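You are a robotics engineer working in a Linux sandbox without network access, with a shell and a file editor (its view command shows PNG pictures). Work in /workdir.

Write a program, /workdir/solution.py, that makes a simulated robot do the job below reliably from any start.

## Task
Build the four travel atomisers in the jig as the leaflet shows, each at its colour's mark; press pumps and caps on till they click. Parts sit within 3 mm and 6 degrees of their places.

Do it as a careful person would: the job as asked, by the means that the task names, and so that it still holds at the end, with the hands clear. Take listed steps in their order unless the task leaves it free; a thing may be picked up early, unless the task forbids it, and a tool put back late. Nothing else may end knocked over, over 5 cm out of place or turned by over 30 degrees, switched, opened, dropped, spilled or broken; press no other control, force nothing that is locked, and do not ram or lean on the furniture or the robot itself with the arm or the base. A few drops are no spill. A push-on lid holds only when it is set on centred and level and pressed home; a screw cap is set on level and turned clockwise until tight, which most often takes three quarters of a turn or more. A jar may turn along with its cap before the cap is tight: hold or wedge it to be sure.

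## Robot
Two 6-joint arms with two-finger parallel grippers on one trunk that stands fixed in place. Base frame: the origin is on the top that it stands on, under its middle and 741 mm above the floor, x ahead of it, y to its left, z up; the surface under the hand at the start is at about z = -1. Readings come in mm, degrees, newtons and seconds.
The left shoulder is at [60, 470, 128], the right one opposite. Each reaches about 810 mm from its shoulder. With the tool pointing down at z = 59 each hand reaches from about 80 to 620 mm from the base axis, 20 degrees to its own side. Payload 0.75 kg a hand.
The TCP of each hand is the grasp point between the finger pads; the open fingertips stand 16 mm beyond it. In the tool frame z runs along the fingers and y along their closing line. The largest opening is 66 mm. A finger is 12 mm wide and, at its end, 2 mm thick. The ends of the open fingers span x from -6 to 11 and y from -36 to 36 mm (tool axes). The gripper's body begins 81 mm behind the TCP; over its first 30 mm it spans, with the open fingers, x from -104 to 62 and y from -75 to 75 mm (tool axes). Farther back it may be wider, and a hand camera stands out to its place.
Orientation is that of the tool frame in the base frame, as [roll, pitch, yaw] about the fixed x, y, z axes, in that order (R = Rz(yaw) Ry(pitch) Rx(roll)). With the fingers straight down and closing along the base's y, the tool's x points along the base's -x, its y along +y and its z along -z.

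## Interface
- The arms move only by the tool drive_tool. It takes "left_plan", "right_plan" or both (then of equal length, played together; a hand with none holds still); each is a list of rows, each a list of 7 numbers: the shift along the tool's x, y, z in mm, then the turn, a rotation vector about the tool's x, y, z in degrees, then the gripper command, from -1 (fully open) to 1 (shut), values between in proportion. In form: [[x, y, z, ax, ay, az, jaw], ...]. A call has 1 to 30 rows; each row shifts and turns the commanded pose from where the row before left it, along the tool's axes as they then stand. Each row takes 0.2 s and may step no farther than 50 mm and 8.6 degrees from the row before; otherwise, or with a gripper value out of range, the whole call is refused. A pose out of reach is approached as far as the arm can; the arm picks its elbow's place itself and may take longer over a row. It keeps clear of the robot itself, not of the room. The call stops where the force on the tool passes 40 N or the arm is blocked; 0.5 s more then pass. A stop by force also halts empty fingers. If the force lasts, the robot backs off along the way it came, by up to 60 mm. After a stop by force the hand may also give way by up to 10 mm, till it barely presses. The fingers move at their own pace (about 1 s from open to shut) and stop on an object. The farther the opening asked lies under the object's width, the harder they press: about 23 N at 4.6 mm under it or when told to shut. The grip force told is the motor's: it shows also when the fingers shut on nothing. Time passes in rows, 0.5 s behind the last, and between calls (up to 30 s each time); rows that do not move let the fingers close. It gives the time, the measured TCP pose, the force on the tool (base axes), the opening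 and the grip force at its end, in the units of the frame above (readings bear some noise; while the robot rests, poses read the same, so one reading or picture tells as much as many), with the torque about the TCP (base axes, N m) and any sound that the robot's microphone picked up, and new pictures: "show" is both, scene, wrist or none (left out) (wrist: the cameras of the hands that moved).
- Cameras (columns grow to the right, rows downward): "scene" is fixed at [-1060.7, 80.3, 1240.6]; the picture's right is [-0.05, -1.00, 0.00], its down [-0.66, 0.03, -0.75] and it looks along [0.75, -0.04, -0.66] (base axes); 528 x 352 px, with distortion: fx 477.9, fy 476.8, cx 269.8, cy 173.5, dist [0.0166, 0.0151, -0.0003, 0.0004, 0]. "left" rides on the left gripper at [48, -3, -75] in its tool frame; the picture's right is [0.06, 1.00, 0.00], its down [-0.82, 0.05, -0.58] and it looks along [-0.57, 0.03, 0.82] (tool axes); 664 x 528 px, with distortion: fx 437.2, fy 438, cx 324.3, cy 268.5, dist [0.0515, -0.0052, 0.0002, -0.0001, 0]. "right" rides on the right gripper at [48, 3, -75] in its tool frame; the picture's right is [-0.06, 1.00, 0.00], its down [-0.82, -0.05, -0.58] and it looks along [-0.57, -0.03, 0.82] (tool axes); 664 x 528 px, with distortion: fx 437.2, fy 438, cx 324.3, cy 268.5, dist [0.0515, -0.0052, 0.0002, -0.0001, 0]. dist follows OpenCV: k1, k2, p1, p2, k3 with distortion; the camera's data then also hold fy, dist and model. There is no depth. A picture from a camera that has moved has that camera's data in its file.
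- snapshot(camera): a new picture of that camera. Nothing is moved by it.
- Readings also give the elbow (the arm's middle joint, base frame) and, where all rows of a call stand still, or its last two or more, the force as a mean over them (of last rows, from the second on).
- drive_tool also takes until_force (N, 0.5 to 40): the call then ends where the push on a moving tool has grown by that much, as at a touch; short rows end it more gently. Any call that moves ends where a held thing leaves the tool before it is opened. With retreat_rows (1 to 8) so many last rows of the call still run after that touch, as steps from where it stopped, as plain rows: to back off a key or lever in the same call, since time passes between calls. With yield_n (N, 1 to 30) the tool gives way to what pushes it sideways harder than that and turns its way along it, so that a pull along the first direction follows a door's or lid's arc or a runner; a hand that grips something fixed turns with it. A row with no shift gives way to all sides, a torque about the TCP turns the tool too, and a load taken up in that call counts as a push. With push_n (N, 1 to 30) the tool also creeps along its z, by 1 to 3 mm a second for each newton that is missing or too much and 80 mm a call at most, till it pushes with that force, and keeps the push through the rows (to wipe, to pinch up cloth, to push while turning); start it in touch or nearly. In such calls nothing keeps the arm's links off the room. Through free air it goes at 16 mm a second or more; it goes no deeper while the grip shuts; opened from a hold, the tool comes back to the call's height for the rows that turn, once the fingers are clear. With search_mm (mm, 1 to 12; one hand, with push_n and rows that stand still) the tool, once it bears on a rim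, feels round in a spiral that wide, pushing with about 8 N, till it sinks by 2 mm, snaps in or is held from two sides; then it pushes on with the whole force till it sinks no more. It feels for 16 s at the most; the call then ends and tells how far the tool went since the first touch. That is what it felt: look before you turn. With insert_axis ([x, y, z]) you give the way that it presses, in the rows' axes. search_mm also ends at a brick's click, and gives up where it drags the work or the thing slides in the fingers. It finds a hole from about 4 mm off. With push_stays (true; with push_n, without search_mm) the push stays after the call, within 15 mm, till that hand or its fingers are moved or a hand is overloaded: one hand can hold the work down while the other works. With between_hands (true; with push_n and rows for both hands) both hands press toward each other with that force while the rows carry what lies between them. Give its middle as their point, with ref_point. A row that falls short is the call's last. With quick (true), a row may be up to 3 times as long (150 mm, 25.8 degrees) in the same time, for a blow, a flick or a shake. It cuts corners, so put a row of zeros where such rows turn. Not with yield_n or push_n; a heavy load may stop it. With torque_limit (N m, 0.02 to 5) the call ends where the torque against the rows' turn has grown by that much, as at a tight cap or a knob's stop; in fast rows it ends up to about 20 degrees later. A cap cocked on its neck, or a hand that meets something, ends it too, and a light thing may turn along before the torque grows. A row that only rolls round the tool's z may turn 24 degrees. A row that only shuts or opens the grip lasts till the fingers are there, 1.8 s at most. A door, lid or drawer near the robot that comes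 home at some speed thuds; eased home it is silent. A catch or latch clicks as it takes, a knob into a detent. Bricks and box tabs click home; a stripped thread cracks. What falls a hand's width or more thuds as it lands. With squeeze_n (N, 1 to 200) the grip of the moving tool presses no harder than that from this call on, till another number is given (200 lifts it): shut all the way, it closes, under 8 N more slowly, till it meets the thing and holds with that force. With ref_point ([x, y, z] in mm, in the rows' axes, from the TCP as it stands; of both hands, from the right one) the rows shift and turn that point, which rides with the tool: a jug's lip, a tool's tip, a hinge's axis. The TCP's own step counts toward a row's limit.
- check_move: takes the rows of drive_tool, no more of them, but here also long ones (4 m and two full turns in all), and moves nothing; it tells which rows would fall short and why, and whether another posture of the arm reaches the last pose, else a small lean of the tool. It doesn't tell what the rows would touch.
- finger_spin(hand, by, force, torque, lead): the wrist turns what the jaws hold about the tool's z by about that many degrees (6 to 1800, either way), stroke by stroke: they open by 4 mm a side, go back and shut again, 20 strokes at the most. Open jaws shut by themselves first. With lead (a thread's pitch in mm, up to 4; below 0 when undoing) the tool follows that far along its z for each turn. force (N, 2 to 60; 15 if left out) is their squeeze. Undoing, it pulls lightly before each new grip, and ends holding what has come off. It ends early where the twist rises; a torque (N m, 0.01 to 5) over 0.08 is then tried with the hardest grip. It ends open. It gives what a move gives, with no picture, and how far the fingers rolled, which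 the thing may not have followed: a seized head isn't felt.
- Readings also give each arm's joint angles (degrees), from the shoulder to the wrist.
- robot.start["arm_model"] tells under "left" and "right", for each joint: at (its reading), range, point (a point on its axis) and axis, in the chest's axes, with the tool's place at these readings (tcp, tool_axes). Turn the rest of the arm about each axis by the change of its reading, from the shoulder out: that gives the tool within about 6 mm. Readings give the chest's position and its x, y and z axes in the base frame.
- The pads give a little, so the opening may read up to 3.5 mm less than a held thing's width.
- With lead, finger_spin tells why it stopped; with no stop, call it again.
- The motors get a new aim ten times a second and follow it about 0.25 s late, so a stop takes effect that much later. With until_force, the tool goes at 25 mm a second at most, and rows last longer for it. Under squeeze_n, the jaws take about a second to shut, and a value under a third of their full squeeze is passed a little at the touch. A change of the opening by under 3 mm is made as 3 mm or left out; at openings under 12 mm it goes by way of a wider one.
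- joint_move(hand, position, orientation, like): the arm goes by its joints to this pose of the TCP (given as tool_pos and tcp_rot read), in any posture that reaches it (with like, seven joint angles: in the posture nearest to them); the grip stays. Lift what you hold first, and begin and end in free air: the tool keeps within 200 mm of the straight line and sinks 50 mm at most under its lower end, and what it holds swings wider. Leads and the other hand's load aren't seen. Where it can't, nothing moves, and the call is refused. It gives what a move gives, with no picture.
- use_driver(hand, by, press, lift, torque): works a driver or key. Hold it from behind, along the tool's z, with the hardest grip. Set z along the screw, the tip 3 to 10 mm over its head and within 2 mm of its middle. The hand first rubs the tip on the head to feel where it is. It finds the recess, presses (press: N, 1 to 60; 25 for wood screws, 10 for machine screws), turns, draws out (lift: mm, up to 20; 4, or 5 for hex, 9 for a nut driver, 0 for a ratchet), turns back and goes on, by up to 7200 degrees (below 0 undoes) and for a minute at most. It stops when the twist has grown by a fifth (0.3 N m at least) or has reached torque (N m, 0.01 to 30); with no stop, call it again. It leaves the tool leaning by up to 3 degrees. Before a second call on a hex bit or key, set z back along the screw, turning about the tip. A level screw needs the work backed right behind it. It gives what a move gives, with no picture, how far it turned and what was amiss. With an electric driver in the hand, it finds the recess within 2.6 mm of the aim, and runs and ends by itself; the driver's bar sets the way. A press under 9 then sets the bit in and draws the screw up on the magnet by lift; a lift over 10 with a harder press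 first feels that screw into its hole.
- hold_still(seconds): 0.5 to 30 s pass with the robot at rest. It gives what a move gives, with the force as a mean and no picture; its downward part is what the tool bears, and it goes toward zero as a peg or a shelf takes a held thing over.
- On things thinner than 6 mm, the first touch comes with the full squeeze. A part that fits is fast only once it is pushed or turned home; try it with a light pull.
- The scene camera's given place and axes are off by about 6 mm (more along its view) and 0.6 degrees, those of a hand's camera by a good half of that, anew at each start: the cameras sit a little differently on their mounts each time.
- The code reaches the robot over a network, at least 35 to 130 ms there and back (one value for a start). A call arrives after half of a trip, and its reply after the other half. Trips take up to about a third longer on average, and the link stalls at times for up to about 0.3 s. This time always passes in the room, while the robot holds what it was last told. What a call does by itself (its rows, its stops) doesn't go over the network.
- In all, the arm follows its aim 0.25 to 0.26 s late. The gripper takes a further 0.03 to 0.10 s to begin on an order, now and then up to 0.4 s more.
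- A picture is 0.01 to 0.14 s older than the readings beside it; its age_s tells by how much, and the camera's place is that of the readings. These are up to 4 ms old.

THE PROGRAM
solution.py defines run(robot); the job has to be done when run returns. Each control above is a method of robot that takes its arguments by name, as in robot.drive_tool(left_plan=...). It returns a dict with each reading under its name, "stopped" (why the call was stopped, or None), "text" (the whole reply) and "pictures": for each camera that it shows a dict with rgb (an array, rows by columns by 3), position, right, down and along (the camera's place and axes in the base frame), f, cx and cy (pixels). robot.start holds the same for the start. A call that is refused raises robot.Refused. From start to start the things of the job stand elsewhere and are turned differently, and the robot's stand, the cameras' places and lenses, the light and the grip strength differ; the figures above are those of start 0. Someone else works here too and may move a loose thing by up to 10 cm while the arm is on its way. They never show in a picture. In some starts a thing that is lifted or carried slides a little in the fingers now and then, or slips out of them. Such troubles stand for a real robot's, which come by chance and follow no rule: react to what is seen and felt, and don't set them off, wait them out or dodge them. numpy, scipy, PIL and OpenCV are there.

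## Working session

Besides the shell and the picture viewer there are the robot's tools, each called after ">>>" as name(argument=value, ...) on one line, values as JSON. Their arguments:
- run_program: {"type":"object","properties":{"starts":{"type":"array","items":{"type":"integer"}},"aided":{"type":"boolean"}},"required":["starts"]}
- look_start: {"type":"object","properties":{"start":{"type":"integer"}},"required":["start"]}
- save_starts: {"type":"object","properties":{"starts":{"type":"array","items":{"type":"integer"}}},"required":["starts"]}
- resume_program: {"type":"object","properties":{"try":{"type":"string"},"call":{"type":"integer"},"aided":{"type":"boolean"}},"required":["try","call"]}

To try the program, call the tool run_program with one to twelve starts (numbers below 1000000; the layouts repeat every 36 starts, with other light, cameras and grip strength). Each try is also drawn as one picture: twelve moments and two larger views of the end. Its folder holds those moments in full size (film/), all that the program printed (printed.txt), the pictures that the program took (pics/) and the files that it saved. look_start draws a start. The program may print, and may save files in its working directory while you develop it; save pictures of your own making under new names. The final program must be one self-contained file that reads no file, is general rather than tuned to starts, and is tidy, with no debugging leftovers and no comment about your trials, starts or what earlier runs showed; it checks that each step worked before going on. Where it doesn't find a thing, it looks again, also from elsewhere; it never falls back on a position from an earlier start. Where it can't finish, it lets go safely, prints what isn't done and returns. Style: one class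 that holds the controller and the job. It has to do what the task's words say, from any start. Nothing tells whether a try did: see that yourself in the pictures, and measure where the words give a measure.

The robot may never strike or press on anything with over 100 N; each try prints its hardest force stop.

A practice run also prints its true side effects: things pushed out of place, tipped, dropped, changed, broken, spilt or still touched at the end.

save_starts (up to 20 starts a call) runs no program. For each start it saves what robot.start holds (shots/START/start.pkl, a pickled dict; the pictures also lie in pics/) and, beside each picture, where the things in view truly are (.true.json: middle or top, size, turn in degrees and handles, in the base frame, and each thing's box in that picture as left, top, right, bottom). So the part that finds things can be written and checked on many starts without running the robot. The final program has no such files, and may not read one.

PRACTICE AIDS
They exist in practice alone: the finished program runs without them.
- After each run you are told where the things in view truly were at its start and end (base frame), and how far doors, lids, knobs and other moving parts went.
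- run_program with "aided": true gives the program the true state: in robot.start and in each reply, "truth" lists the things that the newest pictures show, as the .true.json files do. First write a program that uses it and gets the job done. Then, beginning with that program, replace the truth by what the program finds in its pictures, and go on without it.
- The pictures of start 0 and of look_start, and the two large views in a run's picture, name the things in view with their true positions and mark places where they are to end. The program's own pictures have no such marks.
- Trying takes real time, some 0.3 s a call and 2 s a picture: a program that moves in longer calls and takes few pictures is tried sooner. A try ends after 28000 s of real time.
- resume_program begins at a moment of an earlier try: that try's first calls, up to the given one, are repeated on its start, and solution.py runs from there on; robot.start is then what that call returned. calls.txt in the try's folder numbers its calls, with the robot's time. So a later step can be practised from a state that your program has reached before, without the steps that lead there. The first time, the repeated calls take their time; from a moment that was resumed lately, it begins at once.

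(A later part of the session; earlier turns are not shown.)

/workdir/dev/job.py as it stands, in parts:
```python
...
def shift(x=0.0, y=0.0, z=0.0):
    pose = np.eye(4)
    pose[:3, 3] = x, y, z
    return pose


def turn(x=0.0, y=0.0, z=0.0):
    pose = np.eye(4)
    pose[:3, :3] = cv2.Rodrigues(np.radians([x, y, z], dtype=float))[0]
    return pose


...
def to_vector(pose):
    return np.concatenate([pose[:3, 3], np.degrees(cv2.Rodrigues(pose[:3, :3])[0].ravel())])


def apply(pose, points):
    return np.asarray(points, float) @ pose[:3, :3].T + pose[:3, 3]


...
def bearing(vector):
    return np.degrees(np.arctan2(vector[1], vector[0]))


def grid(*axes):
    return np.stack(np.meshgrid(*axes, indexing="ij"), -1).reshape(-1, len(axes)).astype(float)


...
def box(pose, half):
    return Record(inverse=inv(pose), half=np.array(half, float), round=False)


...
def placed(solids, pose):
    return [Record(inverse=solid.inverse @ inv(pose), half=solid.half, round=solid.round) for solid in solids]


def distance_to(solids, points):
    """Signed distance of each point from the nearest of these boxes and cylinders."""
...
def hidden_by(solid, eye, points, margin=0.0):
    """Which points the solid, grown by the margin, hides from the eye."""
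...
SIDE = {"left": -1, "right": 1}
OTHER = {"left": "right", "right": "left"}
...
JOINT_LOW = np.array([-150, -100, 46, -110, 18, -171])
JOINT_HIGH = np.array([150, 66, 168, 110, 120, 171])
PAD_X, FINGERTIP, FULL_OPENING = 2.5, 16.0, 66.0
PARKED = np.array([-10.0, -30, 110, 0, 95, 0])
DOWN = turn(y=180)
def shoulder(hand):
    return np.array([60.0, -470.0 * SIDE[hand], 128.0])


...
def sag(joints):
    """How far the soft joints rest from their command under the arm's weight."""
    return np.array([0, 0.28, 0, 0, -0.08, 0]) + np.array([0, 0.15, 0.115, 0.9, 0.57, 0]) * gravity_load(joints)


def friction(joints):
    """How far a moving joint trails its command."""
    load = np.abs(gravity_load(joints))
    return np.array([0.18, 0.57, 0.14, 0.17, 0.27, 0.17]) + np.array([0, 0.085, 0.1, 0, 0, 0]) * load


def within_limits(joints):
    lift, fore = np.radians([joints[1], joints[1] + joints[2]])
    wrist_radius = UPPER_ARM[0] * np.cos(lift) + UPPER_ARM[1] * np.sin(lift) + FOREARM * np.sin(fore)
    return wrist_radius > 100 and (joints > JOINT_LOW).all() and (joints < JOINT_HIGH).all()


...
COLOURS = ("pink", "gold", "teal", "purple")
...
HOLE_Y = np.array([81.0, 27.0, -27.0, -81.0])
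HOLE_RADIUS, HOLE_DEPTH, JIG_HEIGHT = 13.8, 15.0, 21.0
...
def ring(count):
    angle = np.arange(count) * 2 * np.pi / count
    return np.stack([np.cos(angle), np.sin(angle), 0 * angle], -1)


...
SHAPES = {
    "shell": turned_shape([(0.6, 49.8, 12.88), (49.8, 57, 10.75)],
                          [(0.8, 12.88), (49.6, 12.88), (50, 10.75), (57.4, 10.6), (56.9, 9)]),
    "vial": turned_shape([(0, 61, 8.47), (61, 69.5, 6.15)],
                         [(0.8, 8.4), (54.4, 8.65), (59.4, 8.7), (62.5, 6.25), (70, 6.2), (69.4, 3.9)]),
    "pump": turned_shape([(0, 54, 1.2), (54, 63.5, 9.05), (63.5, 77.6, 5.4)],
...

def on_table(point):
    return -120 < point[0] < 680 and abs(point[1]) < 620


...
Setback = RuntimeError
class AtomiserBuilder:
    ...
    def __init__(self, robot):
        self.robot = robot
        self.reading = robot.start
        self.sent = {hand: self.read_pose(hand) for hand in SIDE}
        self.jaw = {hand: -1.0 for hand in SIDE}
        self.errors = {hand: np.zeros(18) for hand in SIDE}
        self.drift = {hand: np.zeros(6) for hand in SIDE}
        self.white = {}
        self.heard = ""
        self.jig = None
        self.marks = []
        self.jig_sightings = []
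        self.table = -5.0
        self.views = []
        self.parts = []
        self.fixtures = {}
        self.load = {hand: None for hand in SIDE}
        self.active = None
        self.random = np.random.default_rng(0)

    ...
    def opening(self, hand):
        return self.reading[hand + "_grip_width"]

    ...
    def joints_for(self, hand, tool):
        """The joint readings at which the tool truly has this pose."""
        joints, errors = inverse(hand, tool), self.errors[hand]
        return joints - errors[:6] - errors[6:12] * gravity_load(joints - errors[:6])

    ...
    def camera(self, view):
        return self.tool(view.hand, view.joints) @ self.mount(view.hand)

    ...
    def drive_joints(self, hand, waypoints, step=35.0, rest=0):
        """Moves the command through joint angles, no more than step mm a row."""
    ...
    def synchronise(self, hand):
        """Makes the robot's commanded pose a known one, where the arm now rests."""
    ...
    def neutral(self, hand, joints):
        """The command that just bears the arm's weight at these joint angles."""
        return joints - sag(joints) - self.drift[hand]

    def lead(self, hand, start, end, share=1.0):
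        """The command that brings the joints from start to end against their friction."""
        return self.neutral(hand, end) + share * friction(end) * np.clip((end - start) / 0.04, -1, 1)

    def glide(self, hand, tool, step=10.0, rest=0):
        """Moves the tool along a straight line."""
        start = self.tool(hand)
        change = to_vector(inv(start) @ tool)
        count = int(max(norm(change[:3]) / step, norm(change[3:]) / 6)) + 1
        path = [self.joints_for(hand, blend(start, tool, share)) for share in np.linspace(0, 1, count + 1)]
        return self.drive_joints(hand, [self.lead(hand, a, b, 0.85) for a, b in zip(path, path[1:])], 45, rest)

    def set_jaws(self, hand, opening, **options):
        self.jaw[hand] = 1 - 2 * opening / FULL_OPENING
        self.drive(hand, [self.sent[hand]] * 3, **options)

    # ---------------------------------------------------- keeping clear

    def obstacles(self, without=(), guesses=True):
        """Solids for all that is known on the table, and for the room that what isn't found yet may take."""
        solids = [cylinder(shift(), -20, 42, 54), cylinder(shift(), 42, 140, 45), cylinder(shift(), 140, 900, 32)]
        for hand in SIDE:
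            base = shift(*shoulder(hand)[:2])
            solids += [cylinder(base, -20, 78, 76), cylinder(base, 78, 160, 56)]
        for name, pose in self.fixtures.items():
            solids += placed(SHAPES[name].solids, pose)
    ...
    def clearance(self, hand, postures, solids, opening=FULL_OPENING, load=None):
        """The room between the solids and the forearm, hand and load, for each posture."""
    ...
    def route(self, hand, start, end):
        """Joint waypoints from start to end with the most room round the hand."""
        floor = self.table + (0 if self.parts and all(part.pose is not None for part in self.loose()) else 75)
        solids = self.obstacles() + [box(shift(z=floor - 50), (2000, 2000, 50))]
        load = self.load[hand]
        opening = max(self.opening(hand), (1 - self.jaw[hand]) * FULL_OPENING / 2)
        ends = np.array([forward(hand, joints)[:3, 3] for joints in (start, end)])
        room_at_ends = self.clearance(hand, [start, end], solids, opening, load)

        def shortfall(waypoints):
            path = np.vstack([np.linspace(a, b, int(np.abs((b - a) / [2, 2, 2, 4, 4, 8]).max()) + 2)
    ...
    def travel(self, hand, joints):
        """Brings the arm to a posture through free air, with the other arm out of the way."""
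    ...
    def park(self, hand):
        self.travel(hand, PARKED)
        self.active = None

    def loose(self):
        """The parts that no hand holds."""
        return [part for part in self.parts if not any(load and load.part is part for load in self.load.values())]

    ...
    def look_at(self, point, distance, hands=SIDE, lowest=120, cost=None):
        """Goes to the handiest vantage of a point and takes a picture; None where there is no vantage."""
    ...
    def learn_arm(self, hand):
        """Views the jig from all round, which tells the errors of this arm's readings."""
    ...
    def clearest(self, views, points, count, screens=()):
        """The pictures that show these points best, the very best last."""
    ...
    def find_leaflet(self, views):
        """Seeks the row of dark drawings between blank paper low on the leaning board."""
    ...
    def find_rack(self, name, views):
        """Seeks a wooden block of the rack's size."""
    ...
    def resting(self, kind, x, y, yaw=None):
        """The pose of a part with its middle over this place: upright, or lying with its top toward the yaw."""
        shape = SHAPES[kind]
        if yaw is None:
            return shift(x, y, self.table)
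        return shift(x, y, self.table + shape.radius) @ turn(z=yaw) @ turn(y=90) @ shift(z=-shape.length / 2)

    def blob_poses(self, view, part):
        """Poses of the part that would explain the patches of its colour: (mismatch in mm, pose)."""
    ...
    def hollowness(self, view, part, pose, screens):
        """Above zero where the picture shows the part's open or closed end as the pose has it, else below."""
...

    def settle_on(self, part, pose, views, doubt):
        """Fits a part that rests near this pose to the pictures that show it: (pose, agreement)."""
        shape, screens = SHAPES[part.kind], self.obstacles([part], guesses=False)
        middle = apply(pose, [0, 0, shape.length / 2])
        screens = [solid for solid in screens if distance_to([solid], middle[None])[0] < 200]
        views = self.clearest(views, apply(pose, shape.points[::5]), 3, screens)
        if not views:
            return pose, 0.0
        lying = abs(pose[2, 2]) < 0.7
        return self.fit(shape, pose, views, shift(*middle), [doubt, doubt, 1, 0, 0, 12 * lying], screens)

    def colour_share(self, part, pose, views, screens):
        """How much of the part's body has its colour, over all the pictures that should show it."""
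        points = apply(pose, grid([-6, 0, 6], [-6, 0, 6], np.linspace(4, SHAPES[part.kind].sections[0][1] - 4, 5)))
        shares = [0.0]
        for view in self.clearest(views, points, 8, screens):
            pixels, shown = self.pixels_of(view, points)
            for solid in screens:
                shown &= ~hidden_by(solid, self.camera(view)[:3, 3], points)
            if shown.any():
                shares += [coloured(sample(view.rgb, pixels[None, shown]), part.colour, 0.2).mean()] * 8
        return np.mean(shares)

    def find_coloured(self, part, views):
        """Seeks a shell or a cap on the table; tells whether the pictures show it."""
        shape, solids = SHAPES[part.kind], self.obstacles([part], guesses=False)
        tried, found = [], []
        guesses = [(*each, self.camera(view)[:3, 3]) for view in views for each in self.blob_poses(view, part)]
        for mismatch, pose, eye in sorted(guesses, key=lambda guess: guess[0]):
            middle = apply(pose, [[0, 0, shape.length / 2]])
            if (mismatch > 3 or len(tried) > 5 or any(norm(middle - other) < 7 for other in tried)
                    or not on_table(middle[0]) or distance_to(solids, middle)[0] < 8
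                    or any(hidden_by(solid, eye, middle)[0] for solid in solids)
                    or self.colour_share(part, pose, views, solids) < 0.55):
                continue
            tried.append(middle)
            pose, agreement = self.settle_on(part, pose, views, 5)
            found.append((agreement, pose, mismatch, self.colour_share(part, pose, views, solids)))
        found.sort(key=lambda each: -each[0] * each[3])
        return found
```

View /tmp/m.png

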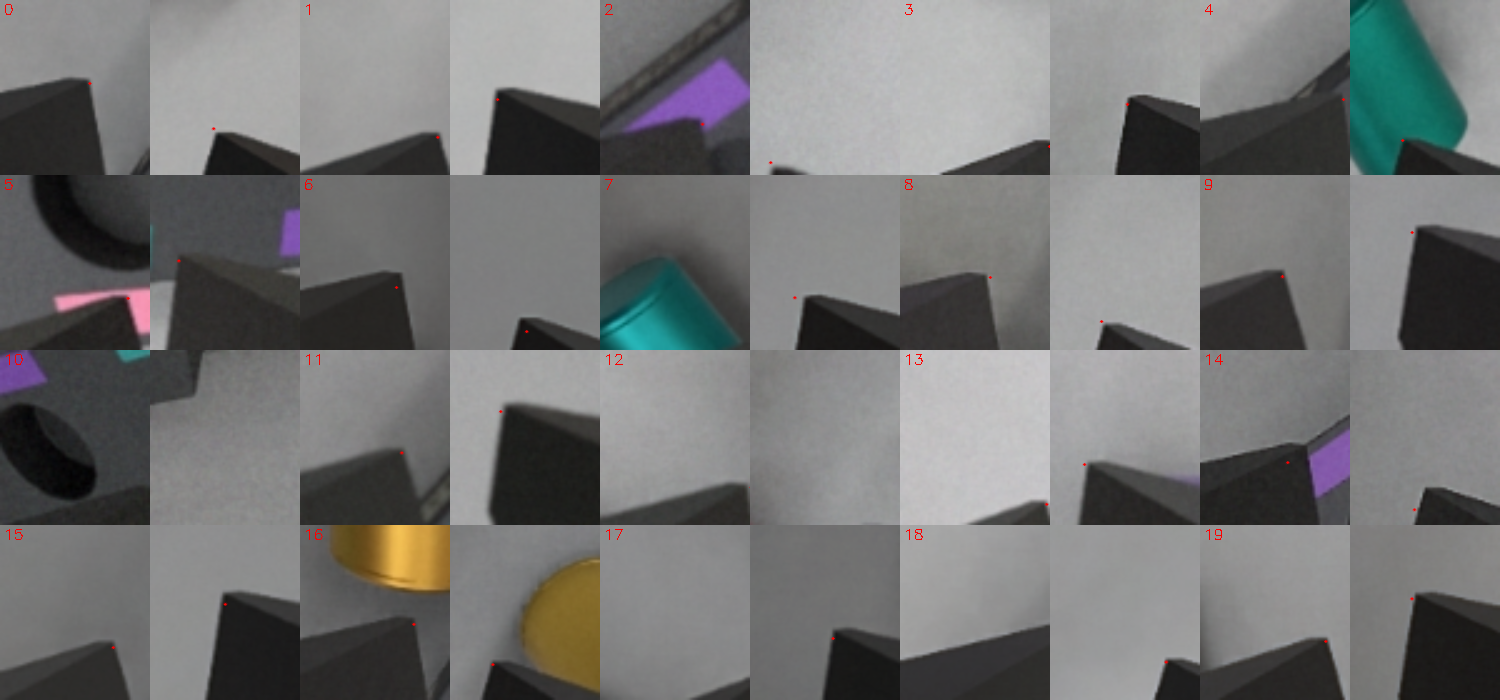

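```bash
cd /workdir && python - <<'E'
s=open('dev/job.py').read()
import re
s=re.sub(r"\n *self\.say\(.*\)","",s);s=re.sub(r"\n *self\.depths\.append.*","",s)
s=s.replace('''PARKED = np''','''STIFFNESS = np.radians([130, 265, 227, 20, 37, 20])
PINCH = np.array([PAD_X, 0.0, 12.0])
PARKED = np''')
s=s.replace('''def on_table(point):''','''KINDS = ("shell", "vial", "pump", "cap")
# grip: height of the pinch over the part's foot; width: there; seat: height of the foot over the hole's floor;
# depth: from where it enters to its seat; proud: how far it rests above the seat until it is pressed.
BUILD = {
    "shell": Record(grip=37, width=26, seat=0, depth=16, proud=0),
    "vial": Record(grip=60, width=17, seat=3, depth=55, proud=0),
    "pump": Record(grip=72.5, width=11, seat=12, depth=61, proud=2),
    "cap": Record(grip=30, width=26, seat=50, depth=40, proud=2),
}
RACK_SLOTS, RACK_FLOOR = (-72, -24, 24, 72), {"vial": 5, "pump": 6}
LEANS = (-90, -55, -45, -30, -15, 0, 10, 20, 30, 45, 55, 90)


def lying(pose):
    return abs(pose[2, 2]) < 0.7


def on_table(point):''')
s=s.replace('''    # ---------------------------------------------------- keeping clear
''','''    def joint_step(self, hand, point, goal):
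        """The change of waist, shoulder and wrist pitch that brings a point of the tool to the goal,
        and how far each of these moves it."""
        joints, now = self.joints(hand), apply(self.tool(hand), point)
        slopes = self.slopes(hand, joints, point)
        step = np.zeros(6)
        step[[0, 1, 4]] = np.linalg.solve(slopes[:, [0, 1, 4]], goal - now)
        return step, np.abs(step) * norm(slopes, axis=0)

    def slopes(self, hand, joints, point):
        """How a point of the tool moves with each joint, mm a degree."""
        places = np.array([apply(self.tool(hand, joints + 0.1 * change), point) for change in np.eye(7, 6)])
        return (places[:6] - places[6]).T / 0.1

    def nudge(self, hand, step):
        """Turns some joints a little and leaves the rest to stick; learns how the command drifts."""
        before, way = self.joints(hand), np.sign(step)
        command = self.neutral(hand, before + step) + friction(before) * np.where(way, way, [0, 0.5, 0, 0, 0, 0])
        if self.drive_joints(hand, [command]):
            after = self.joints(hand)
            moved = np.abs(after - before) > [0.06, 0.1, 0.15, 0.12, 0.15, 0.2]
            surplus = after - command - sag(after) + np.sign(after - before) * friction(after) - self.drift[hand]
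            self.drift[hand] += np.where(moved, 0.4 * surplus, -way * np.array([0.035, 0.1, 0, 0, 0.07, 0]))
            self.drift[hand] = np.clip(self.drift[hand], -0.5, 0.5)

    def align(self, hand, point, goal, tolerance):
        """Brings a point of the tool to where turning the shoulder alone will lower it on to the goal."""
        for attempt in range(12):
            step, lengths = self.joint_step(hand, point, goal)
            if attempt and norm(lengths[[0, 4]]) < tolerance * (1 + attempt / 10):
                break
            self.nudge(hand, step * (lengths > 0.6 * tolerance) * [1, 0, 0, 0, 1, 0])

    def sink(self, hand, point, height):
        """Lowers a point of the tool by the shoulder alone; gives how far it stays above that height."""
        joints = self.joints(hand)
        step = np.eye(6)[1] * (height - apply(self.tool(hand), point)[2]) / self.slopes(hand, joints, point)[2, 1]
        self.drive_joints(hand, [self.lead(hand, joints, joints + step)], 12, rest=1)
        return apply(self.tool(hand), point)[2] - height

    # ---------------------------------------------------- keeping clear
''')
a=s.index("    def settle_on(");b=s.index("    def colour_share(")
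s=s[:a]+'''    def settle_on(self, part, pose, views, doubt):
        """Fits a part that rests near this pose to one hand's best pictures of it: (pose, agreement)."""
        shape, screens = SHAPES[part.kind], self.obstacles([part], guesses=False)
        middle = apply(pose, [0, 0, shape.length / 2])
        screens = [solid for solid in screens if distance_to([solid], middle[None])[0] < 200]
        views = self.clearest(views, apply(pose, shape.points[::5]), 3, screens)
        if not views:
            return pose, 0.0
        views = [view for view in views if view.hand == views[-1].hand]
        return self.fit(shape, pose, views, shift(*middle), [doubt, doubt, 2, 0, 0, 12 * lying(pose)], screens)

'''+s[b:]
a=s.index("    def find_coloured(")
s=s[:a]+'''    def find_coloured(self, part, views):
        """Seeks a shell or a cap on the table."""
        shape, solids = SHAPES[part.kind], self.obstacles([part], guesses=False)
        twin_unknown = any(other.colour == part.colour and other.kind == "cap" and other.pose is None for other in self.parts)
        guesses = [(*each, self.camera(view)[:3, 3]) for view in views for each in self.blob_poses(view, part)]
        tried, best = [], 0.45
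        for mismatch, pose, eye in sorted(guesses, key=lambda guess: guess[0]):
            middle = apply(pose, [[0, 0, shape.length / 2]])
            if (mismatch > 3 or len(tried) > 5 or any(norm(middle - other) < 7 for other in tried)
                    or not on_table(middle[0]) or distance_to(solids, middle)[0] < 8
                    or any(hidden_by(solid, eye, middle)[0] for solid in solids)
                    or self.colour_share(part, pose, views, solids) < 0.55):
                continue
            tried.append(middle)
            fits = {kind: max((self.settle_on(Record(kind=kind), pose @ flip, views, 5) for flip in
                               [shift(), shift(z=SHAPES[kind].sections[0][1]) @ turn(x=180)][:1 + lying(pose)]),
                              key=lambda fit: fit[1]) for kind in ("shell", "cap")}
            pose, agreement = fits[part.kind]
            usual = lying(pose) == (part.kind == "cap")
            merit = agreement - 0.1 * (not usual) - 2 * max(0, max(fit[1] for fit in fits.values()) - agreement - 0.1 * usual)
            if merit > best:
                best, part.pose, part.depth, part.sure = merit, pose, 0, False

    def know_ends(self, part, views):
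        """Settles which end of a lying shell or cap is the open one, if the pictures tell."""
        screens = self.obstacles([part], guesses=False)
        evidence = sum(self.hollowness(view, part, part.pose, screens) for view in views)
        if evidence < -0.5:
            part.pose = part.pose @ shift(z=SHAPES[part.kind].length) @ turn(x=180)
        part.sure = part.sure or abs(evidence) > 0.5
        return evidence > -0.5

    def study(self, views):
        """Seeks all that is still missing in these pictures."""
        if "leaflet" not in self.fixtures:
            self.find_leaflet(views)
        for kind in ("pump", "vial"):
            rack = kind + " rack"
            if rack not in self.fixtures:
                self.find_rack(rack, views)
                for part in self.parts:
                    if rack in self.fixtures and part.kind == kind and part.slot is not None:
                        part.pose = self.fixtures[rack] @ shift(part.slot, 0, RACK_FLOOR[kind])
                        part.depth = SHAPES[rack].length - RACK_FLOOR[kind]
        for part in self.loose():
            if part.pose is None and part.colour:
                self.find_coloured(part, views)

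    def missing(self):
        return len(self.fixtures) < 3 or any(part.pose is None for part in self.loose())

    def sweep(self, places, distance):
        """Pictures from above of these places on the table."""
        views = [self.look_at([x, y, self.table], distance, ["left" if y > 0 else "right"], 0.55 * distance,
                              lambda vantage: 1 + vantage.sight[2]) for x, y in places]
        return [view for view in views if view is not None]

    def survey(self):
        """Maps the table: the leaflet, the racks and all the parts."""
        half = np.array([(100, 90), (80, 300), (260, 480), (440, 480), (300, 280), (480, 250), (470, 70), (280, 70)])
        for spread in (0, 45, 70):
            for hand in (self.active or "left", OTHER[self.active or "left"]):
                self.views += self.sweep(half * [1, -SIDE[hand]] + self.random.uniform(-spread, spread, half.shape), 360)
            self.study(self.views)
            self.views = self.views[-16:]
            if not self.missing():
                break
        self.views = []

    def search(self, part, near):
        """Looks for a part that is not where it was: round that place first, then all over the table."""
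        part.pose, views = None, []
        for place in near[:2] + np.vstack([[0, 0], 90 * ring(4)[:, :2], 200 * ring(7)[:, :2]]):
            if on_table(place):
                views += self.sweep([place], 300)
                self.study(views[-4:])
            if part.pose is not None:
                return
        self.survey()

    def inspect(self, part):
        """Looks into the end of a lying part until it is known which way round it lies."""
        for _ in range(3):
            if part.pose is None or part.sure or not lying(part.pose):
                return
            middle = apply(part.pose, [0, 0, SHAPES[part.kind].length / 2])
            view = self.look_at(middle, 200, lowest=90, cost=lambda vantage: self.random.uniform(0, 0.3)
                                + 8 * max(0, 0.65 - abs(vantage.sight @ part.pose[:3, 2])))
            if view is not None and self.recognise(part, [view], 7):
                self.know_ends(part, [view])
            elif view is not None:
                self.search(part, middle)

    def recognise(self, part, views, doubt):
        """Corrects a part's pose by these pictures; tells whether it is still there."""
        pose, agreement = self.settle_on(part, part.pose, views, doubt)
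        there = agreement > 0.45 and (not part.colour or self.colour_share(part, pose, views[-1:], []) > 0.4)
        if there:
            part.pose = pose
        return there

    # ------------------------------------------------------------ planning

    def strain(self, joints):
        """A cost for postures that are stretched, twisted or near a joint's end."""
        room = np.minimum(joints - JOINT_LOW, JOINT_HIGH - joints)
        return (max(0, 68 - joints[2]) / 14) ** 2 + (joints[3] / 70) ** 2 + (joints[5] / 250) ** 2 + max(0, 1 - room.min() / 6)

    def grips(self, part, place, leans=LEANS):
        """The best hold on a part at a place, for each hand and each lean of the fingers from its axis."""
        build, solids, holds = BUILD[part.kind], self.obstacles([part, *place.hosts]), {}
        solids.append(box(shift(z=self.table - 58), (2000, 2000, 50)))
        flat = lying(place.pose)
        for hand in SIDE:
            for lean in leans:
                if not (abs(lean) > 40 if flat else abs(lean) < 60):
                    continue
                held = inv(shift(z=build.grip) @ turn(y=-lean) @ DOWN @ shift(*-PINCH))
                outward = bearing(place.pose[:3, :3].T @ ([0, 0, -lean] if flat else place.pose[:3, 3] - shoulder(hand)))
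                options = []
                for spin in [0] if flat else range(-180, 180, 15):
                    tool = place.pose @ turn(z=outward + spin) @ inv(held)
                    postures = [self.joints_for(hand, tool)]
                    if within_limits(postures[0]):
                        postures += [self.joints_for(hand, shift(z=up) @ tool @ shift(z=-back))
                                     for up, back in [(0, 25), (0, 55), (20, 0), (place.depth + 25, 0)]]
                        if all(within_limits(joints) for joints in postures):
                            options.append((max(self.strain(joints) for joints in postures), tool, postures))
                tilt_cost = ((90 - abs(lean) if flat else lean - 10) / 45) ** 2
                best = np.inf
                for cost, tool, postures in sorted(options, key=lambda option: option[0]):
                    if cost >= best:
                        break
                    room = self.clearance(hand, postures, solids, build.width + 18).min()
                    cost += (max(0, 13 - room) / 6) ** 2
                    if room > 2 and cost < best:
                        best = cost
                        holds[hand, lean] = Record(hand=hand, lean=lean, tool=tool, held=held, cost=cost + tilt_cost,
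                                                   place=place, room=room)
        return holds

    def seat(self, kind, hole):
        """The place of a part in a hole of the jig, before it is pressed home."""
        build, hosts = BUILD[kind], list(self.stacks[hole])
        pose = self.jig @ shift(0, HOLE_Y[hole], build.seat + build.proud - HOLE_DEPTH)
        if hosts:
            pose[:2, 3] += np.clip(0.6 * (hosts[-1].pose[:2, 3] - pose[:2, 3]), -0.8, 0.8)
        return Record(pose=pose, depth=build.depth - build.proud, hosts=hosts, hole=hole)

    def stations(self, part):
        """Places where the part may be put down to be taken anew."""
        if part.kind in RACK_FLOOR:
            return [self.seat(part.kind, hole) for hole, stack in enumerate(self.stacks) if len(stack) == KINDS.index(part.kind)]
        cells = grid(np.arange(110, 440, 15), np.arange(-420, 421, 15), [self.table + 12])
        room = distance_to(self.obstacles([part]), cells)
        merit = np.where(room > 38, np.minimum(room, 90) - 0.12 * norm(cells - self.jig[:3, 3], axis=1), -np.inf)
        merit += self.random.uniform(0, 8, len(cells))
        poses = []
        for number in range(6):
            if merit.max() > -np.inf:
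                x, y, _ = cells[merit.argmax()]
                merit[norm(cells[:, :2] - [x, y], axis=1) < 100] = -np.inf
                inward = bearing(shoulder("left" if y > 0 else "right")[:2] - [x, y])
                poses += [self.resting(part.kind, x, y, yaw) for yaw in
                          [None] + [inward + turned for turned in (-70, 0, 70)] * int(lying(part.pose))]
        return [Record(pose=pose, depth=0, hosts=[], hole=None) for pose in poses]

    def plan(self, part, goal):
        """The first move, as the holds to take and to leave it, on the easiest way to bring a part to the goal."""
        hosts = next((stack[:-1] for stack in self.stacks if stack and stack[-1] is part), [])
        first = self.grips(part, Record(pose=part.pose, depth=part.depth, hosts=hosts))
        last = self.grips(part, goal, [lean for lean in LEANS if -20 < lean < 35 or not part.colour])

        def link(here, there):
            return min(((here[key].cost + there[key].cost + 2.5, here[key], there[key]) for key in here if key in there),
                       key=lambda move: move[0], default=(np.inf, None, None))

        ways = [link(first, last)]
        if ways[0][0] > 5.5:
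            stops = [self.grips(part, place) for place in self.stations(part)]
            onward = [link(stop, last)[0] for stop in stops]
            for _ in range(2):
                onward = [min(rest, *(link(stop, other)[0] + then for other, then in zip(stops, onward)))
                          for stop, rest in zip(stops, onward)]
            ways += [(link(first, stop)[0] + rest, *link(first, stop)[1:]) for stop, rest in zip(stops, onward)]
        cost, take, leave = min(ways, key=lambda way: way[0])
        if cost == np.inf:
            raise Setback("no free hold brings the %s to its place" % part.kind)
        return take, leave

    # ------------------------------------------------------------ handling

    def holding(self, hand, kind):
        return -4.5 < self.opening(hand) - BUILD[kind].width < 2

    def look_in_hand(self, hand, hosts=()):
        """Measures how the part sits in the fingers."""
        load, view, pivot = self.load[hand], self.look(hand), shift(*PINCH)
        screens = [solid for host in hosts for solid in placed(SHAPES[host.kind].solids, inv(self.tool(hand)) @ host.pose)]
        best = load.held, 0.0
        for swing in (0, -10, 10, -20, 20, -32, 32):
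            guess = pivot @ turn(y=swing) @ inv(pivot) @ load.held
            best = max(best, self.fit(SHAPES[load.part.kind], guess, [view], pivot, [4, 1.5, 6, 1.5, 6, 1.5], screens, True),
                       key=lambda fit: fit[1])
            if best[1] > 0.6:
                break
        if best[1] > 0.4:
            load.held = best[0]
        return best[1] > 0.4

    def pick(self, part, hold):
        """Takes the part; tells whether it was still there as planned."""
        hand, build = hold.hand, BUILD[part.kind]
        grasp = inv(part.pose) @ hold.tool
        self.jaw[hand] = 1 - 2 * (build.width + 18) / FULL_OPENING
        self.travel(hand, self.joints_for(hand, hold.tool @ shift(z=-55)))
        views = []
        for doubt, back in [(8, 22), (3, 4)]:
            views.append(self.look(hand))
            if not self.recognise(part, views, doubt):
                self.glide(hand, shift(z=20) @ hold.tool @ shift(z=-55), 20)
                self.search(part, part.pose[:3, 3])
                return False
            if part.colour and lying(part.pose) and not self.know_ends(part, views):
                return False
            self.glide(hand, part.pose @ grasp @ shift(z=-back) if back > 10 else shift(z=back) @ part.pose @ grasp, 7)
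        goal = apply(part.pose @ grasp, PINCH)
        self.align(hand, PINCH, goal, 1.0)
        for extra in (0, 0.7, 1.5):
            if self.sink(hand, PINCH, goal[2] - extra) < 1.2:
                break
        self.set_jaws(hand, 0)
        if not self.holding(hand, part.kind):
            self.let_go(hand, build.width + 18)
            return False
        held = inv(self.tool(hand)) @ part.pose @ grasp @ hold.held
        held[1, 3] = 0
        self.load[hand], part.pose, part.slot = Record(part=part, held=held), None, None
        self.stacks = [[other for other in stack if other is not part] for stack in self.stacks]
        self.glide(hand, shift(z=part.depth + 25) @ self.tool(hand), 7)
        self.look_in_hand(hand)
        return True

    def let_go(self, hand, opening):
        self.load[hand] = None
        self.drive_joints(hand, [self.neutral(hand, self.joints(hand))])
        self.set_jaws(hand, opening)
        self.glide(hand, self.tool(hand) @ shift(z=-50))

    def carry_to(self, hand, pose, step=7.0):
        self.glide(hand, pose @ inv(self.load[hand].held), step)

    def carried(self, hand):
        return self.tool(hand) @ self.load[hand].held

    def set_down(self, hand, target):
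        """Lowers the part until the table bears it."""
        self.carry_to(hand, shift(z=4) @ target)
        for below in (2, 4.5, 7):
            if self.sink(hand, self.load[hand].held[:3, 3], target[2, 3] - below) > 2.2:
                break
        return True

    def enter_leaning(self, hand, mouth):
        """Dips the shell's low edge into its hole, draws it against the wall and rights it going down."""
        foot, solids = self.load[hand].held[:3, 3], self.obstacles()
        starts = {side: mouth @ shift(1.5, 1.8 * side, 6) @ turn(x=10 * side) for side in (-1, 1)}

        def room(side):
            joints = self.joints_for(hand, starts[side] @ inv(self.load[hand].held))
            return min(15, self.clearance(hand, [joints], solids, 26)[0]) - 3 * self.strain(joints)

        side = max(starts, key=room)
        self.carry_to(hand, starts[side], 5)
        self.align(hand, foot, apply(mouth, [0, 1.8 * side, 0]), 0.8)
        self.sink(hand, foot, mouth[2, 3] - 2)
        joints = self.joints(hand)
        step = self.joint_step(hand, foot, apply(mouth, [0, -2.2 * side, -3.5]))[0]
        self.drive_joints(hand, [self.lead(hand, joints, joints + step)])
        self.carry_to(hand, mouth @ shift(z=-7), 2)

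    def enter_straight(self, hand, mouth, height, deep):
        """Centres a point on the part's axis over the mouth and lowers it by so much."""
        point = apply(self.load[hand].held, [0, 0, height])
        self.carry_to(hand, mouth @ shift(z=3 - height), 5)
        self.align(hand, point, mouth[:3, 3], 0.7)
        return self.sink(hand, point, mouth[2, 3] - deep) < deep - 2.5

    def insert(self, hand, place, target):
        """Lowers the part into or on to its seat; tells whether it has got there."""
        kind, mouth = self.load[hand].part.kind, target @ shift(z=place.depth)
        if kind == "shell":
            self.enter_leaning(hand, mouth)
            self.carry_to(hand, target @ shift(z=4), 3)
        elif kind == "cap":
            if not self.enter_straight(hand, target @ shift(z=24), 0, 7):
                return False
            self.enter_straight(hand, target @ shift(z=6), 0, 7)
        else:
            if not self.enter_straight(hand, mouth, 0, 6):
                return False
            self.carry_to(hand, mouth @ shift(z=-25), 5)
            self.look_in_hand(hand, place.hosts)
            if norm(apply(self.carried(hand), [0, 0, 25])[:2] - mouth[:2, 3]) > 4.5:
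                return False
            if kind == "pump":
                self.enter_straight(hand, mouth, 54, 6)
            else:
                self.carry_to(hand, target @ shift(z=3), 5)
        return self.carried(hand)[2, 3] - target[2, 3] < {"shell": 10, "vial": 14, "pump": 4, "cap": 4}[kind]

    def place(self, part, hold):
        """Puts the held part in its place and makes sure that it is there."""
        hand, place, target = hold.hand, hold.place, hold.tool @ hold.held
        hover = shift(z=place.depth + 22) @ target
        self.travel(hand, self.joints_for(hand, hover @ inv(self.load[hand].held)))
        for attempt in range(6):
            self.look_in_hand(hand)
            aim = shift(*self.random.normal(size=2) * 0.3 * attempt) @ target
            if self.set_down(hand, target) if place.hole is None else self.insert(hand, place, aim):
                break
            self.glide(hand, shift(z=hover[2, 3] - self.carried(hand)[2, 3]) @ self.tool(hand), 7)
        else:
            raise Setback("the %s does not go in" % part.kind)
        self.let_go(hand, BUILD[part.kind].width + 18)
        part.pose, part.depth = target, place.depth
        if not self.recognise(part, [self.look(hand)], 6 if place.hole is None else 2):
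            self.search(part, target[:3, 3])
        elif place.hole is not None:
            self.stacks[place.hole].append(part)

    def press(self, part, hole):
        """Presses a pump or cap with the closed fingertips until it clicks; tells whether it did."""
        top, tip = apply(part.pose, [0, 0, SHAPES[part.kind].length]), np.array([PAD_X, 0, FINGERTIP])
        top[2] = self.jig[2, 3] - HOLE_DEPTH + BUILD[part.kind].seat + BUILD[part.kind].proud + SHAPES[part.kind].length
        solids, options = self.obstacles(self.stacks[hole]), []
        for hand in SIDE:
            for spin, lean in grid([0, -45, 45, -90, 90], [0, 10, 20, 30]):
                tool = shift(*top) @ turn(z=bearing(top - shoulder(hand)) + spin) @ turn(y=-lean) @ DOWN @ shift(*-tip)
                joints = self.joints_for(hand, shift(z=10) @ tool)
                if within_limits(joints):
                    room = self.clearance(hand, [joints], solids, 0)[0]
                    cost = self.strain(joints) + (lean / 25) ** 2 - joints[2] / 60 + (max(0, 20 - room) / 5) ** 2
                    options.append((cost + 0.3 * (hand != self.active), hand, tool))
        _, hand, tool = min(options, key=lambda option: option[0])
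        self.travel(hand, self.joints_for(hand, shift(z=30) @ tool))
        self.set_jaws(hand, 0)
        self.glide(hand, shift(z=6) @ tool, 6)
        self.align(hand, tip, top, 0.8)
        self.sink(hand, tip, top[2] - 1)
        joints = self.joints(hand)
        give = -np.degrees(self.slopes(hand, joints, tip)[2]) / 1000 / STIFFNESS
        for force in range(5, 40, 3):
            command = self.lead(hand, joints, joints + [0, 0.2, 0, 0, 0, 0]) + force * give
            if "snap" in self.heard or not self.drive_joints(hand, [command], rest=1):
                break
            if norm(apply(self.tool(hand), tip) - top) > 9:
                break
        self.drive_joints(hand, [self.neutral(hand, joints)])
        self.glide(hand, shift(z=35) @ tool)
        return "snap" in self.heard

    # ------------------------------------------------------------- the job

    def fill(self, kind, hole):
        """Brings a part of this kind to its seat in a hole and presses it home where that is needed."""
        def free(part):
            return part.kind == kind and part.colour in (None, self.marks[hole]) and not part.done

        part = min(filter(free, self.parts), key=lambda part: np.inf if part.pose is None else abs(part.pose[1, 3]))
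        for _ in range(10):
            self.inspect(part)
            if part.pose is None:
                raise Setback("the %s is not found" % kind)
            self.heard = ""
            if not any(part is other for other in self.stacks[hole]):
                take, leave = self.plan(part, self.seat(kind, hole))
                if self.pick(part, take):
                    self.place(part, leave)
            if any(part is other for other in self.stacks[hole]):
                part.done = not BUILD[kind].proud or "snap" in self.heard or self.press(part, hole)
                if part.done:
                    return
        raise Setback("the %s is not in its place" % kind)

    def prepare(self):
        for hand in SIDE:
            self.synchronise(hand)
            self.park(hand)
        for hand in SIDE:
            self.learn_arm(hand)
        self.survey()
'''
s=s.replace('''        self.parts = []
''','''        self.parts = [Record(kind=kind, colour=None if kind in RACK_FLOOR else colour, slot=slot if kind in RACK_FLOOR else None,
                             pose=None, depth=0, sure=kind in RACK_FLOOR, done=False)
                      for kind in KINDS for colour, slot in zip(COLOURS, RACK_SLOTS)]
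        self.stacks = [[] for _ in HOLE_Y]
''').replace("0 if self.parts and all(part.pose is not None for part in self.loose()) else 75","75 if self.missing() else 0")
s=re.sub(r"\n *twin_unknown = .*","",s)
open('dev/job.py','w').write(s)
E
cat > dev/spy.py <<'E'
# logging subclass for development runs
from job import *
import job,pickle,os,time,traceback
np.set_printoptions(linewidth=200,suppress=True,precision=1)
class Spy:
    def __init__(s,robot,e): s.r=robot;s.e=e;s.start=robot.start;s.Refused=robot.Refused;s.n=0
    def __getattr__(s,name):
        def f(**k):
            r=getattr(s.r,name)(**k);s.n+=1
            odd=[l[:170] for l in r['text'].split('\n') if not l.startswith(('left_','right_','chest','time','stops so')) and 'joints allow' not in l]
            if odd: s.e.say('  !!',odd)
            return r
        return f
def nm(p): return (getattr(p,'colour',None) or '')+' '+p.kind
def tilt(P): return round(np.degrees(np.arccos(np.clip(P[2,2],-1,1))))
class Dev(AtomiserBuilder):
    def __init__(s,robot):
        super().__init__(Spy(robot,s));s.nv=0;os.makedirs('views',exist_ok=True);s.f=open('log.txt','w',buffering=1);s.ref=np.eye(4);s.ag=0
    def say(s,*a): print('%d/%.0f'%(s.robot.n,s.reading['time_s']),*a,file=s.f)
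    def look(s,h):
        v=super().look(h);s.nv+=1
        d=dict(vars(v));d['rgb']=cv2.imencode('.jpg',v.rgb,[1,97])[1];d['free']=cv2.imencode('.png',v.free)[1]
        d.update(tag=traceback.extract_stack()[-2].name,truth=s.reading.get('truth'),errors=s.errors,jig=s.jig,state={k:vars(s)[k] for k in('parts','fixtures','stacks','load','marks')})
        pickle.dump(d,open(f'views/{s.nv:03d}.pkl','wb'));return v
    def true(s,p,near):
        c=[t for t in s.reading.get('truth') or [] if t['name'].endswith(nm(p).strip())];c.sort(key=lambda t:norm(np.array(t['centre'])-near))
        return 'T%s/%s'%([int(x) for x in c[0]['centre']],c[0]['tilt']) if c else ''
    def mid(s,p,P):
        m=apply(P,[0,0,SHAPES[p.kind].length/2]);return '%s/%d %s'%(m,tilt(P),s.true(p,m))
    def dump(s,name):
        pickle.dump(dict({k:v for k,v in vars(s).items() if k not in('robot','reading','f')},ncall=s.robot.n),open(name+'.pkl','wb'));s.say('DUMP',name,'cpu %.0f'%time.process_time())
    def restore(s,path): vars(s).update(pickle.load(open(path,'rb')));s.robot.n=s.ncall
    def fit(s,*a,**k):
        r=super().fit(*a,**k);s.ag=max(s.ag,r[1]);return r
    def recognise(s,p,views,doubt):
        old=p.pose;s.ag=0;r=super().recognise(p,views,doubt);s.say('  see v%d'%s.nv,nm(p),bool(r),'%.2f'%s.ag,(p.pose-old)[:3,3],s.mid(p,p.pose));return r
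    def look_in_hand(s,h,*a):
        L=s.load[h];old=L.held;s.ag=0;r=super().look_in_hand(h,*a);s.say('  hand v%d %.2f'%(s.nv,s.ag),to_vector(inv(old)@L.held)[:5],s.opening(h),s.mid(L.part,s.carried(h)));return r
    def plan(s,p,goal):
        a,b=super().plan(p,goal);s.say('PLAN',nm(p),a.hand,a.lean,'cost %.1f %.1f room %.0f %.0f'%(a.cost,b.cost,a.room,b.room),'to',b.place.hole,b.place.pose[:2,3],tilt(b.place.pose),s.joints_for(a.hand,a.tool).astype(int),s.joints_for(a.hand,b.tool).astype(int));return a,b
    def where(s,h):
        L=s.load[h]
        return '%s F%s %s'%(to_vector(inv(s.ref)@s.carried(h))[:5],np.array(s.reading[h+'_wrist_force']).round(),s.true(L.part,s.tool(h)[:3,3])) if L else ''
    def insert(s,h,place,target):
        s.ref=target;r=super().insert(h,place,target);s.say('  INSERT',bool(r),s.where(h));return r
    def set_down(s,h,target): s.ref=target;return super().set_down(h,target)
    def align(s,h,point,goal,tol):
        n=s.robot.n;super().align(h,point,goal,tol);s.al='align n%d %.1f'%(s.robot.n-n,norm(s.joint_step(h,point,goal)[1][[0,4]]))
    def sink(s,h,*a):
        r=super().sink(h,*a);s.say('    ',vars(s).pop('al',''),'sink %.1f'%r,s.where(h));return r
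    def press(s,p,hole):
        r=super().press(p,hole);s.say('  PRESS',s.active,r,s.true(p,p.pose[:3,3]));return r
    def search(s,p,near):
        s.say('SEARCH',nm(p),near);super().search(p,near);s.say('  found',p.pose is not None and s.mid(p,p.pose))
    def survey(s):
        super().survey();m=np.array([norm(x.misfit) for x in s.jig_sightings]);s.say('SURVEY v%d'%s.nv,'cal %d %.1f %.1f'%(len(m),np.median(m),m.max()),to_vector(s.jig),list(s.fixtures),'missing',[nm(p) for p in s.parts if p.pose is None])
E
cat > solution.py <<'E'
import sys; sys.path.insert(0,'/workdir/dev')
from spy import *
def run(robot):
    s=Dev(robot);s.prepare();s.dump('ready')
    for hole in (1,2):
        for kind in KINDS:
            s.fill(kind,hole);s.dump(f'{kind}{hole}')
E
```

```text
(no output)
```

>>> run_program(starts=[0,3], aided=true)

```text
start 0: the program crashed; ended at 508 s after 325 calls; force stops 2, the hardest at 43 N; side effects: none; picture: runs/024_start0/film.png
truly, at the start (base frame, mm): pink shell middle [370.0, 182.0, 28.0], turned -75.0 degrees; glass vial middle [373.0, 422.0, 39.0], turned -97.0 degrees; gold shell middle [274.0, 24.0, 28.0], turned 26.0 degrees; glass vial middle [367.0, 374.0, 39.0], turned -97.0 degrees; teal shell middle [31.0, 163.0, 28.0], turned -152.0 degrees; glass vial middle [361.0, 326.0, 39.0], turned -97.0 degrees; purple shell middle [122.0, 101.0, 28.0], turned -63.0 degrees; glass vial middle [356.0, 279.0, 39.0], turned -97.0 degrees; spray pump middle [199.0, -144.0, 44.0], turned -59.0 degrees; pink cap middle [66.0, -256.0, 12.0], turned -15.0 degrees; spray pump middle [224.0, -186.0, 44.0], turned -59.0 degrees; gold cap middle [422.0, -279.0, 12.0], turned -151.0 degrees; spray pump middle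 [248.0, -227.0, 44.0], turned -59.0 degrees; teal cap middle [343.0, 24.0, 12.0], turned -49.0 degrees; spray pump middle [273.0, -268.0, 44.0], turned -59.0 degrees; purple cap middle [311.0, 86.0, 12.0], turned -4.0 degrees
truly, at the end (base frame, mm): pink shell middle [370.0, 182.0, 28.0], turned -75.0 degrees; glass vial middle [373.0, 422.0, 39.0], turned -97.0 degrees; gold shell middle [238.0, 96.0, 34.0], turned -31.0 degrees; glass vial middle [367.0, 374.0, 39.0], turned -97.0 degrees; teal shell middle [31.0, 163.0, 28.0], turned -152.0 degrees; glass vial middle [361.0, 327.0, 39.0], turned -97.0 degrees; purple shell middle [122.0, 101.0, 28.0], turned -63.0 degrees; pink cap middle [66.0, -256.0, 12.0], turned -15.0 degrees; spray pump middle [224.0, -186.0, 44.0], turned -59.0 degrees; gold cap middle [238.0, 96.0, 77.0], turned 30.0 degrees; spray pump middle [248.0, -227.0, 44.0], turned -59.0 degrees; teal cap middle [343.0, 24.0, 12.0], turned -49.0 degrees; spray pump middle [273.0, -268.0, 44.0], turned -59.0 degrees; purple cap middle [311.0, 86.0, 12.0], turned -4.0 degrees; pump holder middle [236.0, -206.0, 29.0], turned -59.0 degrees; vial holder middle [364.0, 350.0, 13.0], turned -97.0 degrees
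Traceback (most recent call last):
  File "solution.py", line 7, in run
    s.fill(kind,hole);s.dump(f'{kind}{hole}')
    ~~~~~~^^^^^^^^^^^
  File "/workdir/dev/job.py", line 1464, in fill
    if self.pick(part, take):
       ~~~~~~~~~^^^^^^^^^^^^
  File "/workdir/dev/job.py", line 1302, in pick
    self.travel(hand, self.joints_for(hand, hold.tool @ shift(z=-55)))
    ~~~~~~~~~~~^^^^^^^^^^^^^^^^^^^^^^^^^^^^^^^^^^^^^^^^^^^^^^^^^^^^^^^
  File "/workdir/dev/job.py", line 579, in travel
    for waypoint in self.route(hand, self.joints(hand), joints):
                    ~~~~~~~~~~^^^^^^^^^^^^^^^^^^^^^^^^^^^^^^^^^
  File "/workdir/dev/job.py", line 564, in route
    for waypoints in candidates():
                     ~~~~~~~~~~^^
  File "/workdir/dev/job.py", line 561, in candidates
    yield [raised(hand, start, first)] * (first > 0) + [hub] + [raised(hand, end, last)] * (last > 0) + [end]
          ~~~~~~~~~~~~~~~~~~~~~~~~~~~~~^~~~~~~~~~~~~
TypeError: can't multiply sequence by non-int of type 'numpy.bool'

start 3: the program crashed; ended at 111 s after 57 calls; force stops 0; side effects: none; picture: runs/024_start3/film.png
truly, at the start (base frame, mm): pink shell middle [204.0, 130.0, 24.0], turned 119.0 degrees; glass vial middle [332.0, 345.0, 35.0], turned -128.0 degrees; gold shell middle [294.0, -68.0, 24.0], turned -66.0 degrees; glass vial middle [303.0, 307.0, 35.0], turned -128.0 degrees; teal shell middle [355.0, -36.0, 24.0], turned -122.0 degrees; glass vial middle [274.0, 269.0, 35.0], turned -128.0 degrees; purple shell middle [441.0, 413.0, 24.0], turned -102.0 degrees; glass vial middle [244.0, 231.0, 35.0], turned -128.0 degrees; spray pump middle [296.0, -157.0, 40.0], turned -98.0 degrees; pink cap middle [188.0, -13.0, 8.0], turned -2.0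 degrees; spray pump middle [289.0, -204.0, 40.0], turned -98.0 degrees; gold cap middle [71.0, -144.0, 8.0], turned 17.0 degrees; spray pump middle [283.0, -252.0, 40.0], turned -98.0 degrees; teal cap middle [168.0, 68.0, 8.0], turned -68.0 degrees; spray pump middle [276.0, -300.0, 40.0], turned -98.0 degrees; purple cap middle [123.0, -271.0, 8.0], turned -4.0 degrees
truly, at the end (base frame, mm): pink shell middle [204.0, 130.0, 24.0], turned 119.0 degrees; glass vial middle [332.0, 345.0, 35.0], turned -128.0 degrees; gold shell middle [294.0, -68.0, 24.0], turned -66.0 degrees; glass vial middle [303.0, 307.0, 35.0], turned -128.0 degrees; teal shell middle [355.0, -36.0, 24.0], turned -122.0 degrees; glass vial middle [274.0, 269.0, 35.0], turned -128.0 degrees; purple shell middle [441.0, 413.0, 24.0], turned -102.0 degrees; glass vial middle [244.0, 231.0, 35.0], turned -128.0 degrees; spray pump middle [296.0, -157.0, 40.0], turned -98.0 degrees; pink cap middle [188.0, -13.0, 8.0], turned -2.0 degrees; spray pump middle [289.0, -204.0, 40.0], turned -98.0 degrees; gold cap middle [71.0, -144.0, 8.0], turned 17.0 degrees; spray pump middle [283.0, -252.0, 40.0], turned -98.0 degrees; teal cap middle [168.0, 68.0, 8.0], turned -68.0 degrees; spray pump middle [276.0, -300.0, 40.0], turned -98.0 degrees; purple cap middle [123.0, -271.0, 8.0], turned -4.0 degrees
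Traceback (most recent call last):
  File "solution.py", line 4, in run
    s=Dev(robot);s.prepare();s.dump('ready')
                 ~~~~~~~~~^^
  File "/workdir/dev/job.py", line 1478, in prepare
    self.survey()
    ~~~~~~~~~~~^^
  File "/workdir/dev/spy.py", line 56, in survey
    super().survey();m=np.array([norm(x.misfit) for x in s.jig_sightings]);s.say('SURVEY v%d'%s.nv,'cal %d %.1f %.1f'%(len(m),np.median(m),m.max()),to_vector(s.jig),list(s.fixtures),'missing',[nm(p) for p in s.parts if p.pose is None])
    ~~~~~~~~~~~~~~^^
  File "/workdir/dev/job.py", line 1149, in survey
    self.views += self.sweep(half * [1, -SIDE[hand]] + self.random.uniform(-spread, spread, half.shape), 360)
                  ~~~~~~~~~~^^^^^^^^^^^^^^^^^^^^^^^^^^^^^^^^^^^^^^^^^^^^^^^^^^^^^^^^^^^^^^^^^^^^^^^^^^^^^^^^^
  File "/workdir/dev/job.py", line 1140, in sweep
    views = [self.look_at([x, y, self.table], distance, ["left" if y > 0 else "right"], 0.55 * distance,
             ~~~~~~~~~~~~^^^^^^^^^^^^^^^^^^^^^^^^^^^^^^^^^^^^^^^^^^^^^^^^^^^^^^^^^^^^^^^^^^^^^^^^^^^^^^^
  File "/workdir/dev/job.py", line 624, in look_at
    self.travel(best.hand, best.joints)
    ~~~~~~~~~~~^^^^^^^^^^^^^^^^^^^^^^^^
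  File "/workdir/dev/job.py", line 579, in travel
    for waypoint in self.route(hand, self.joints(hand), joints):
                    ~~~~~~~~~~^^^^^^^^^^^^^^^^^^^^^^^^^^^^^^^^^
  File "/workdir/dev/job.py", line 564, in route
    for waypoints in candidates():
                     ~~~~~~~~~~^^
  File "/workdir/dev/job.py", line 561, in candidates
    yield [raised(hand, start, first)] * (first > 0) + [hub] + [raised(hand, end, last)] * (last > 0) + [end]
          ~~~~~~~~~~~~~~~~~~~~~~~~~~~~~^~~~~~~~~~~~~
TypeError: can't multiply sequence by non-int of type 'numpy.bool'
```

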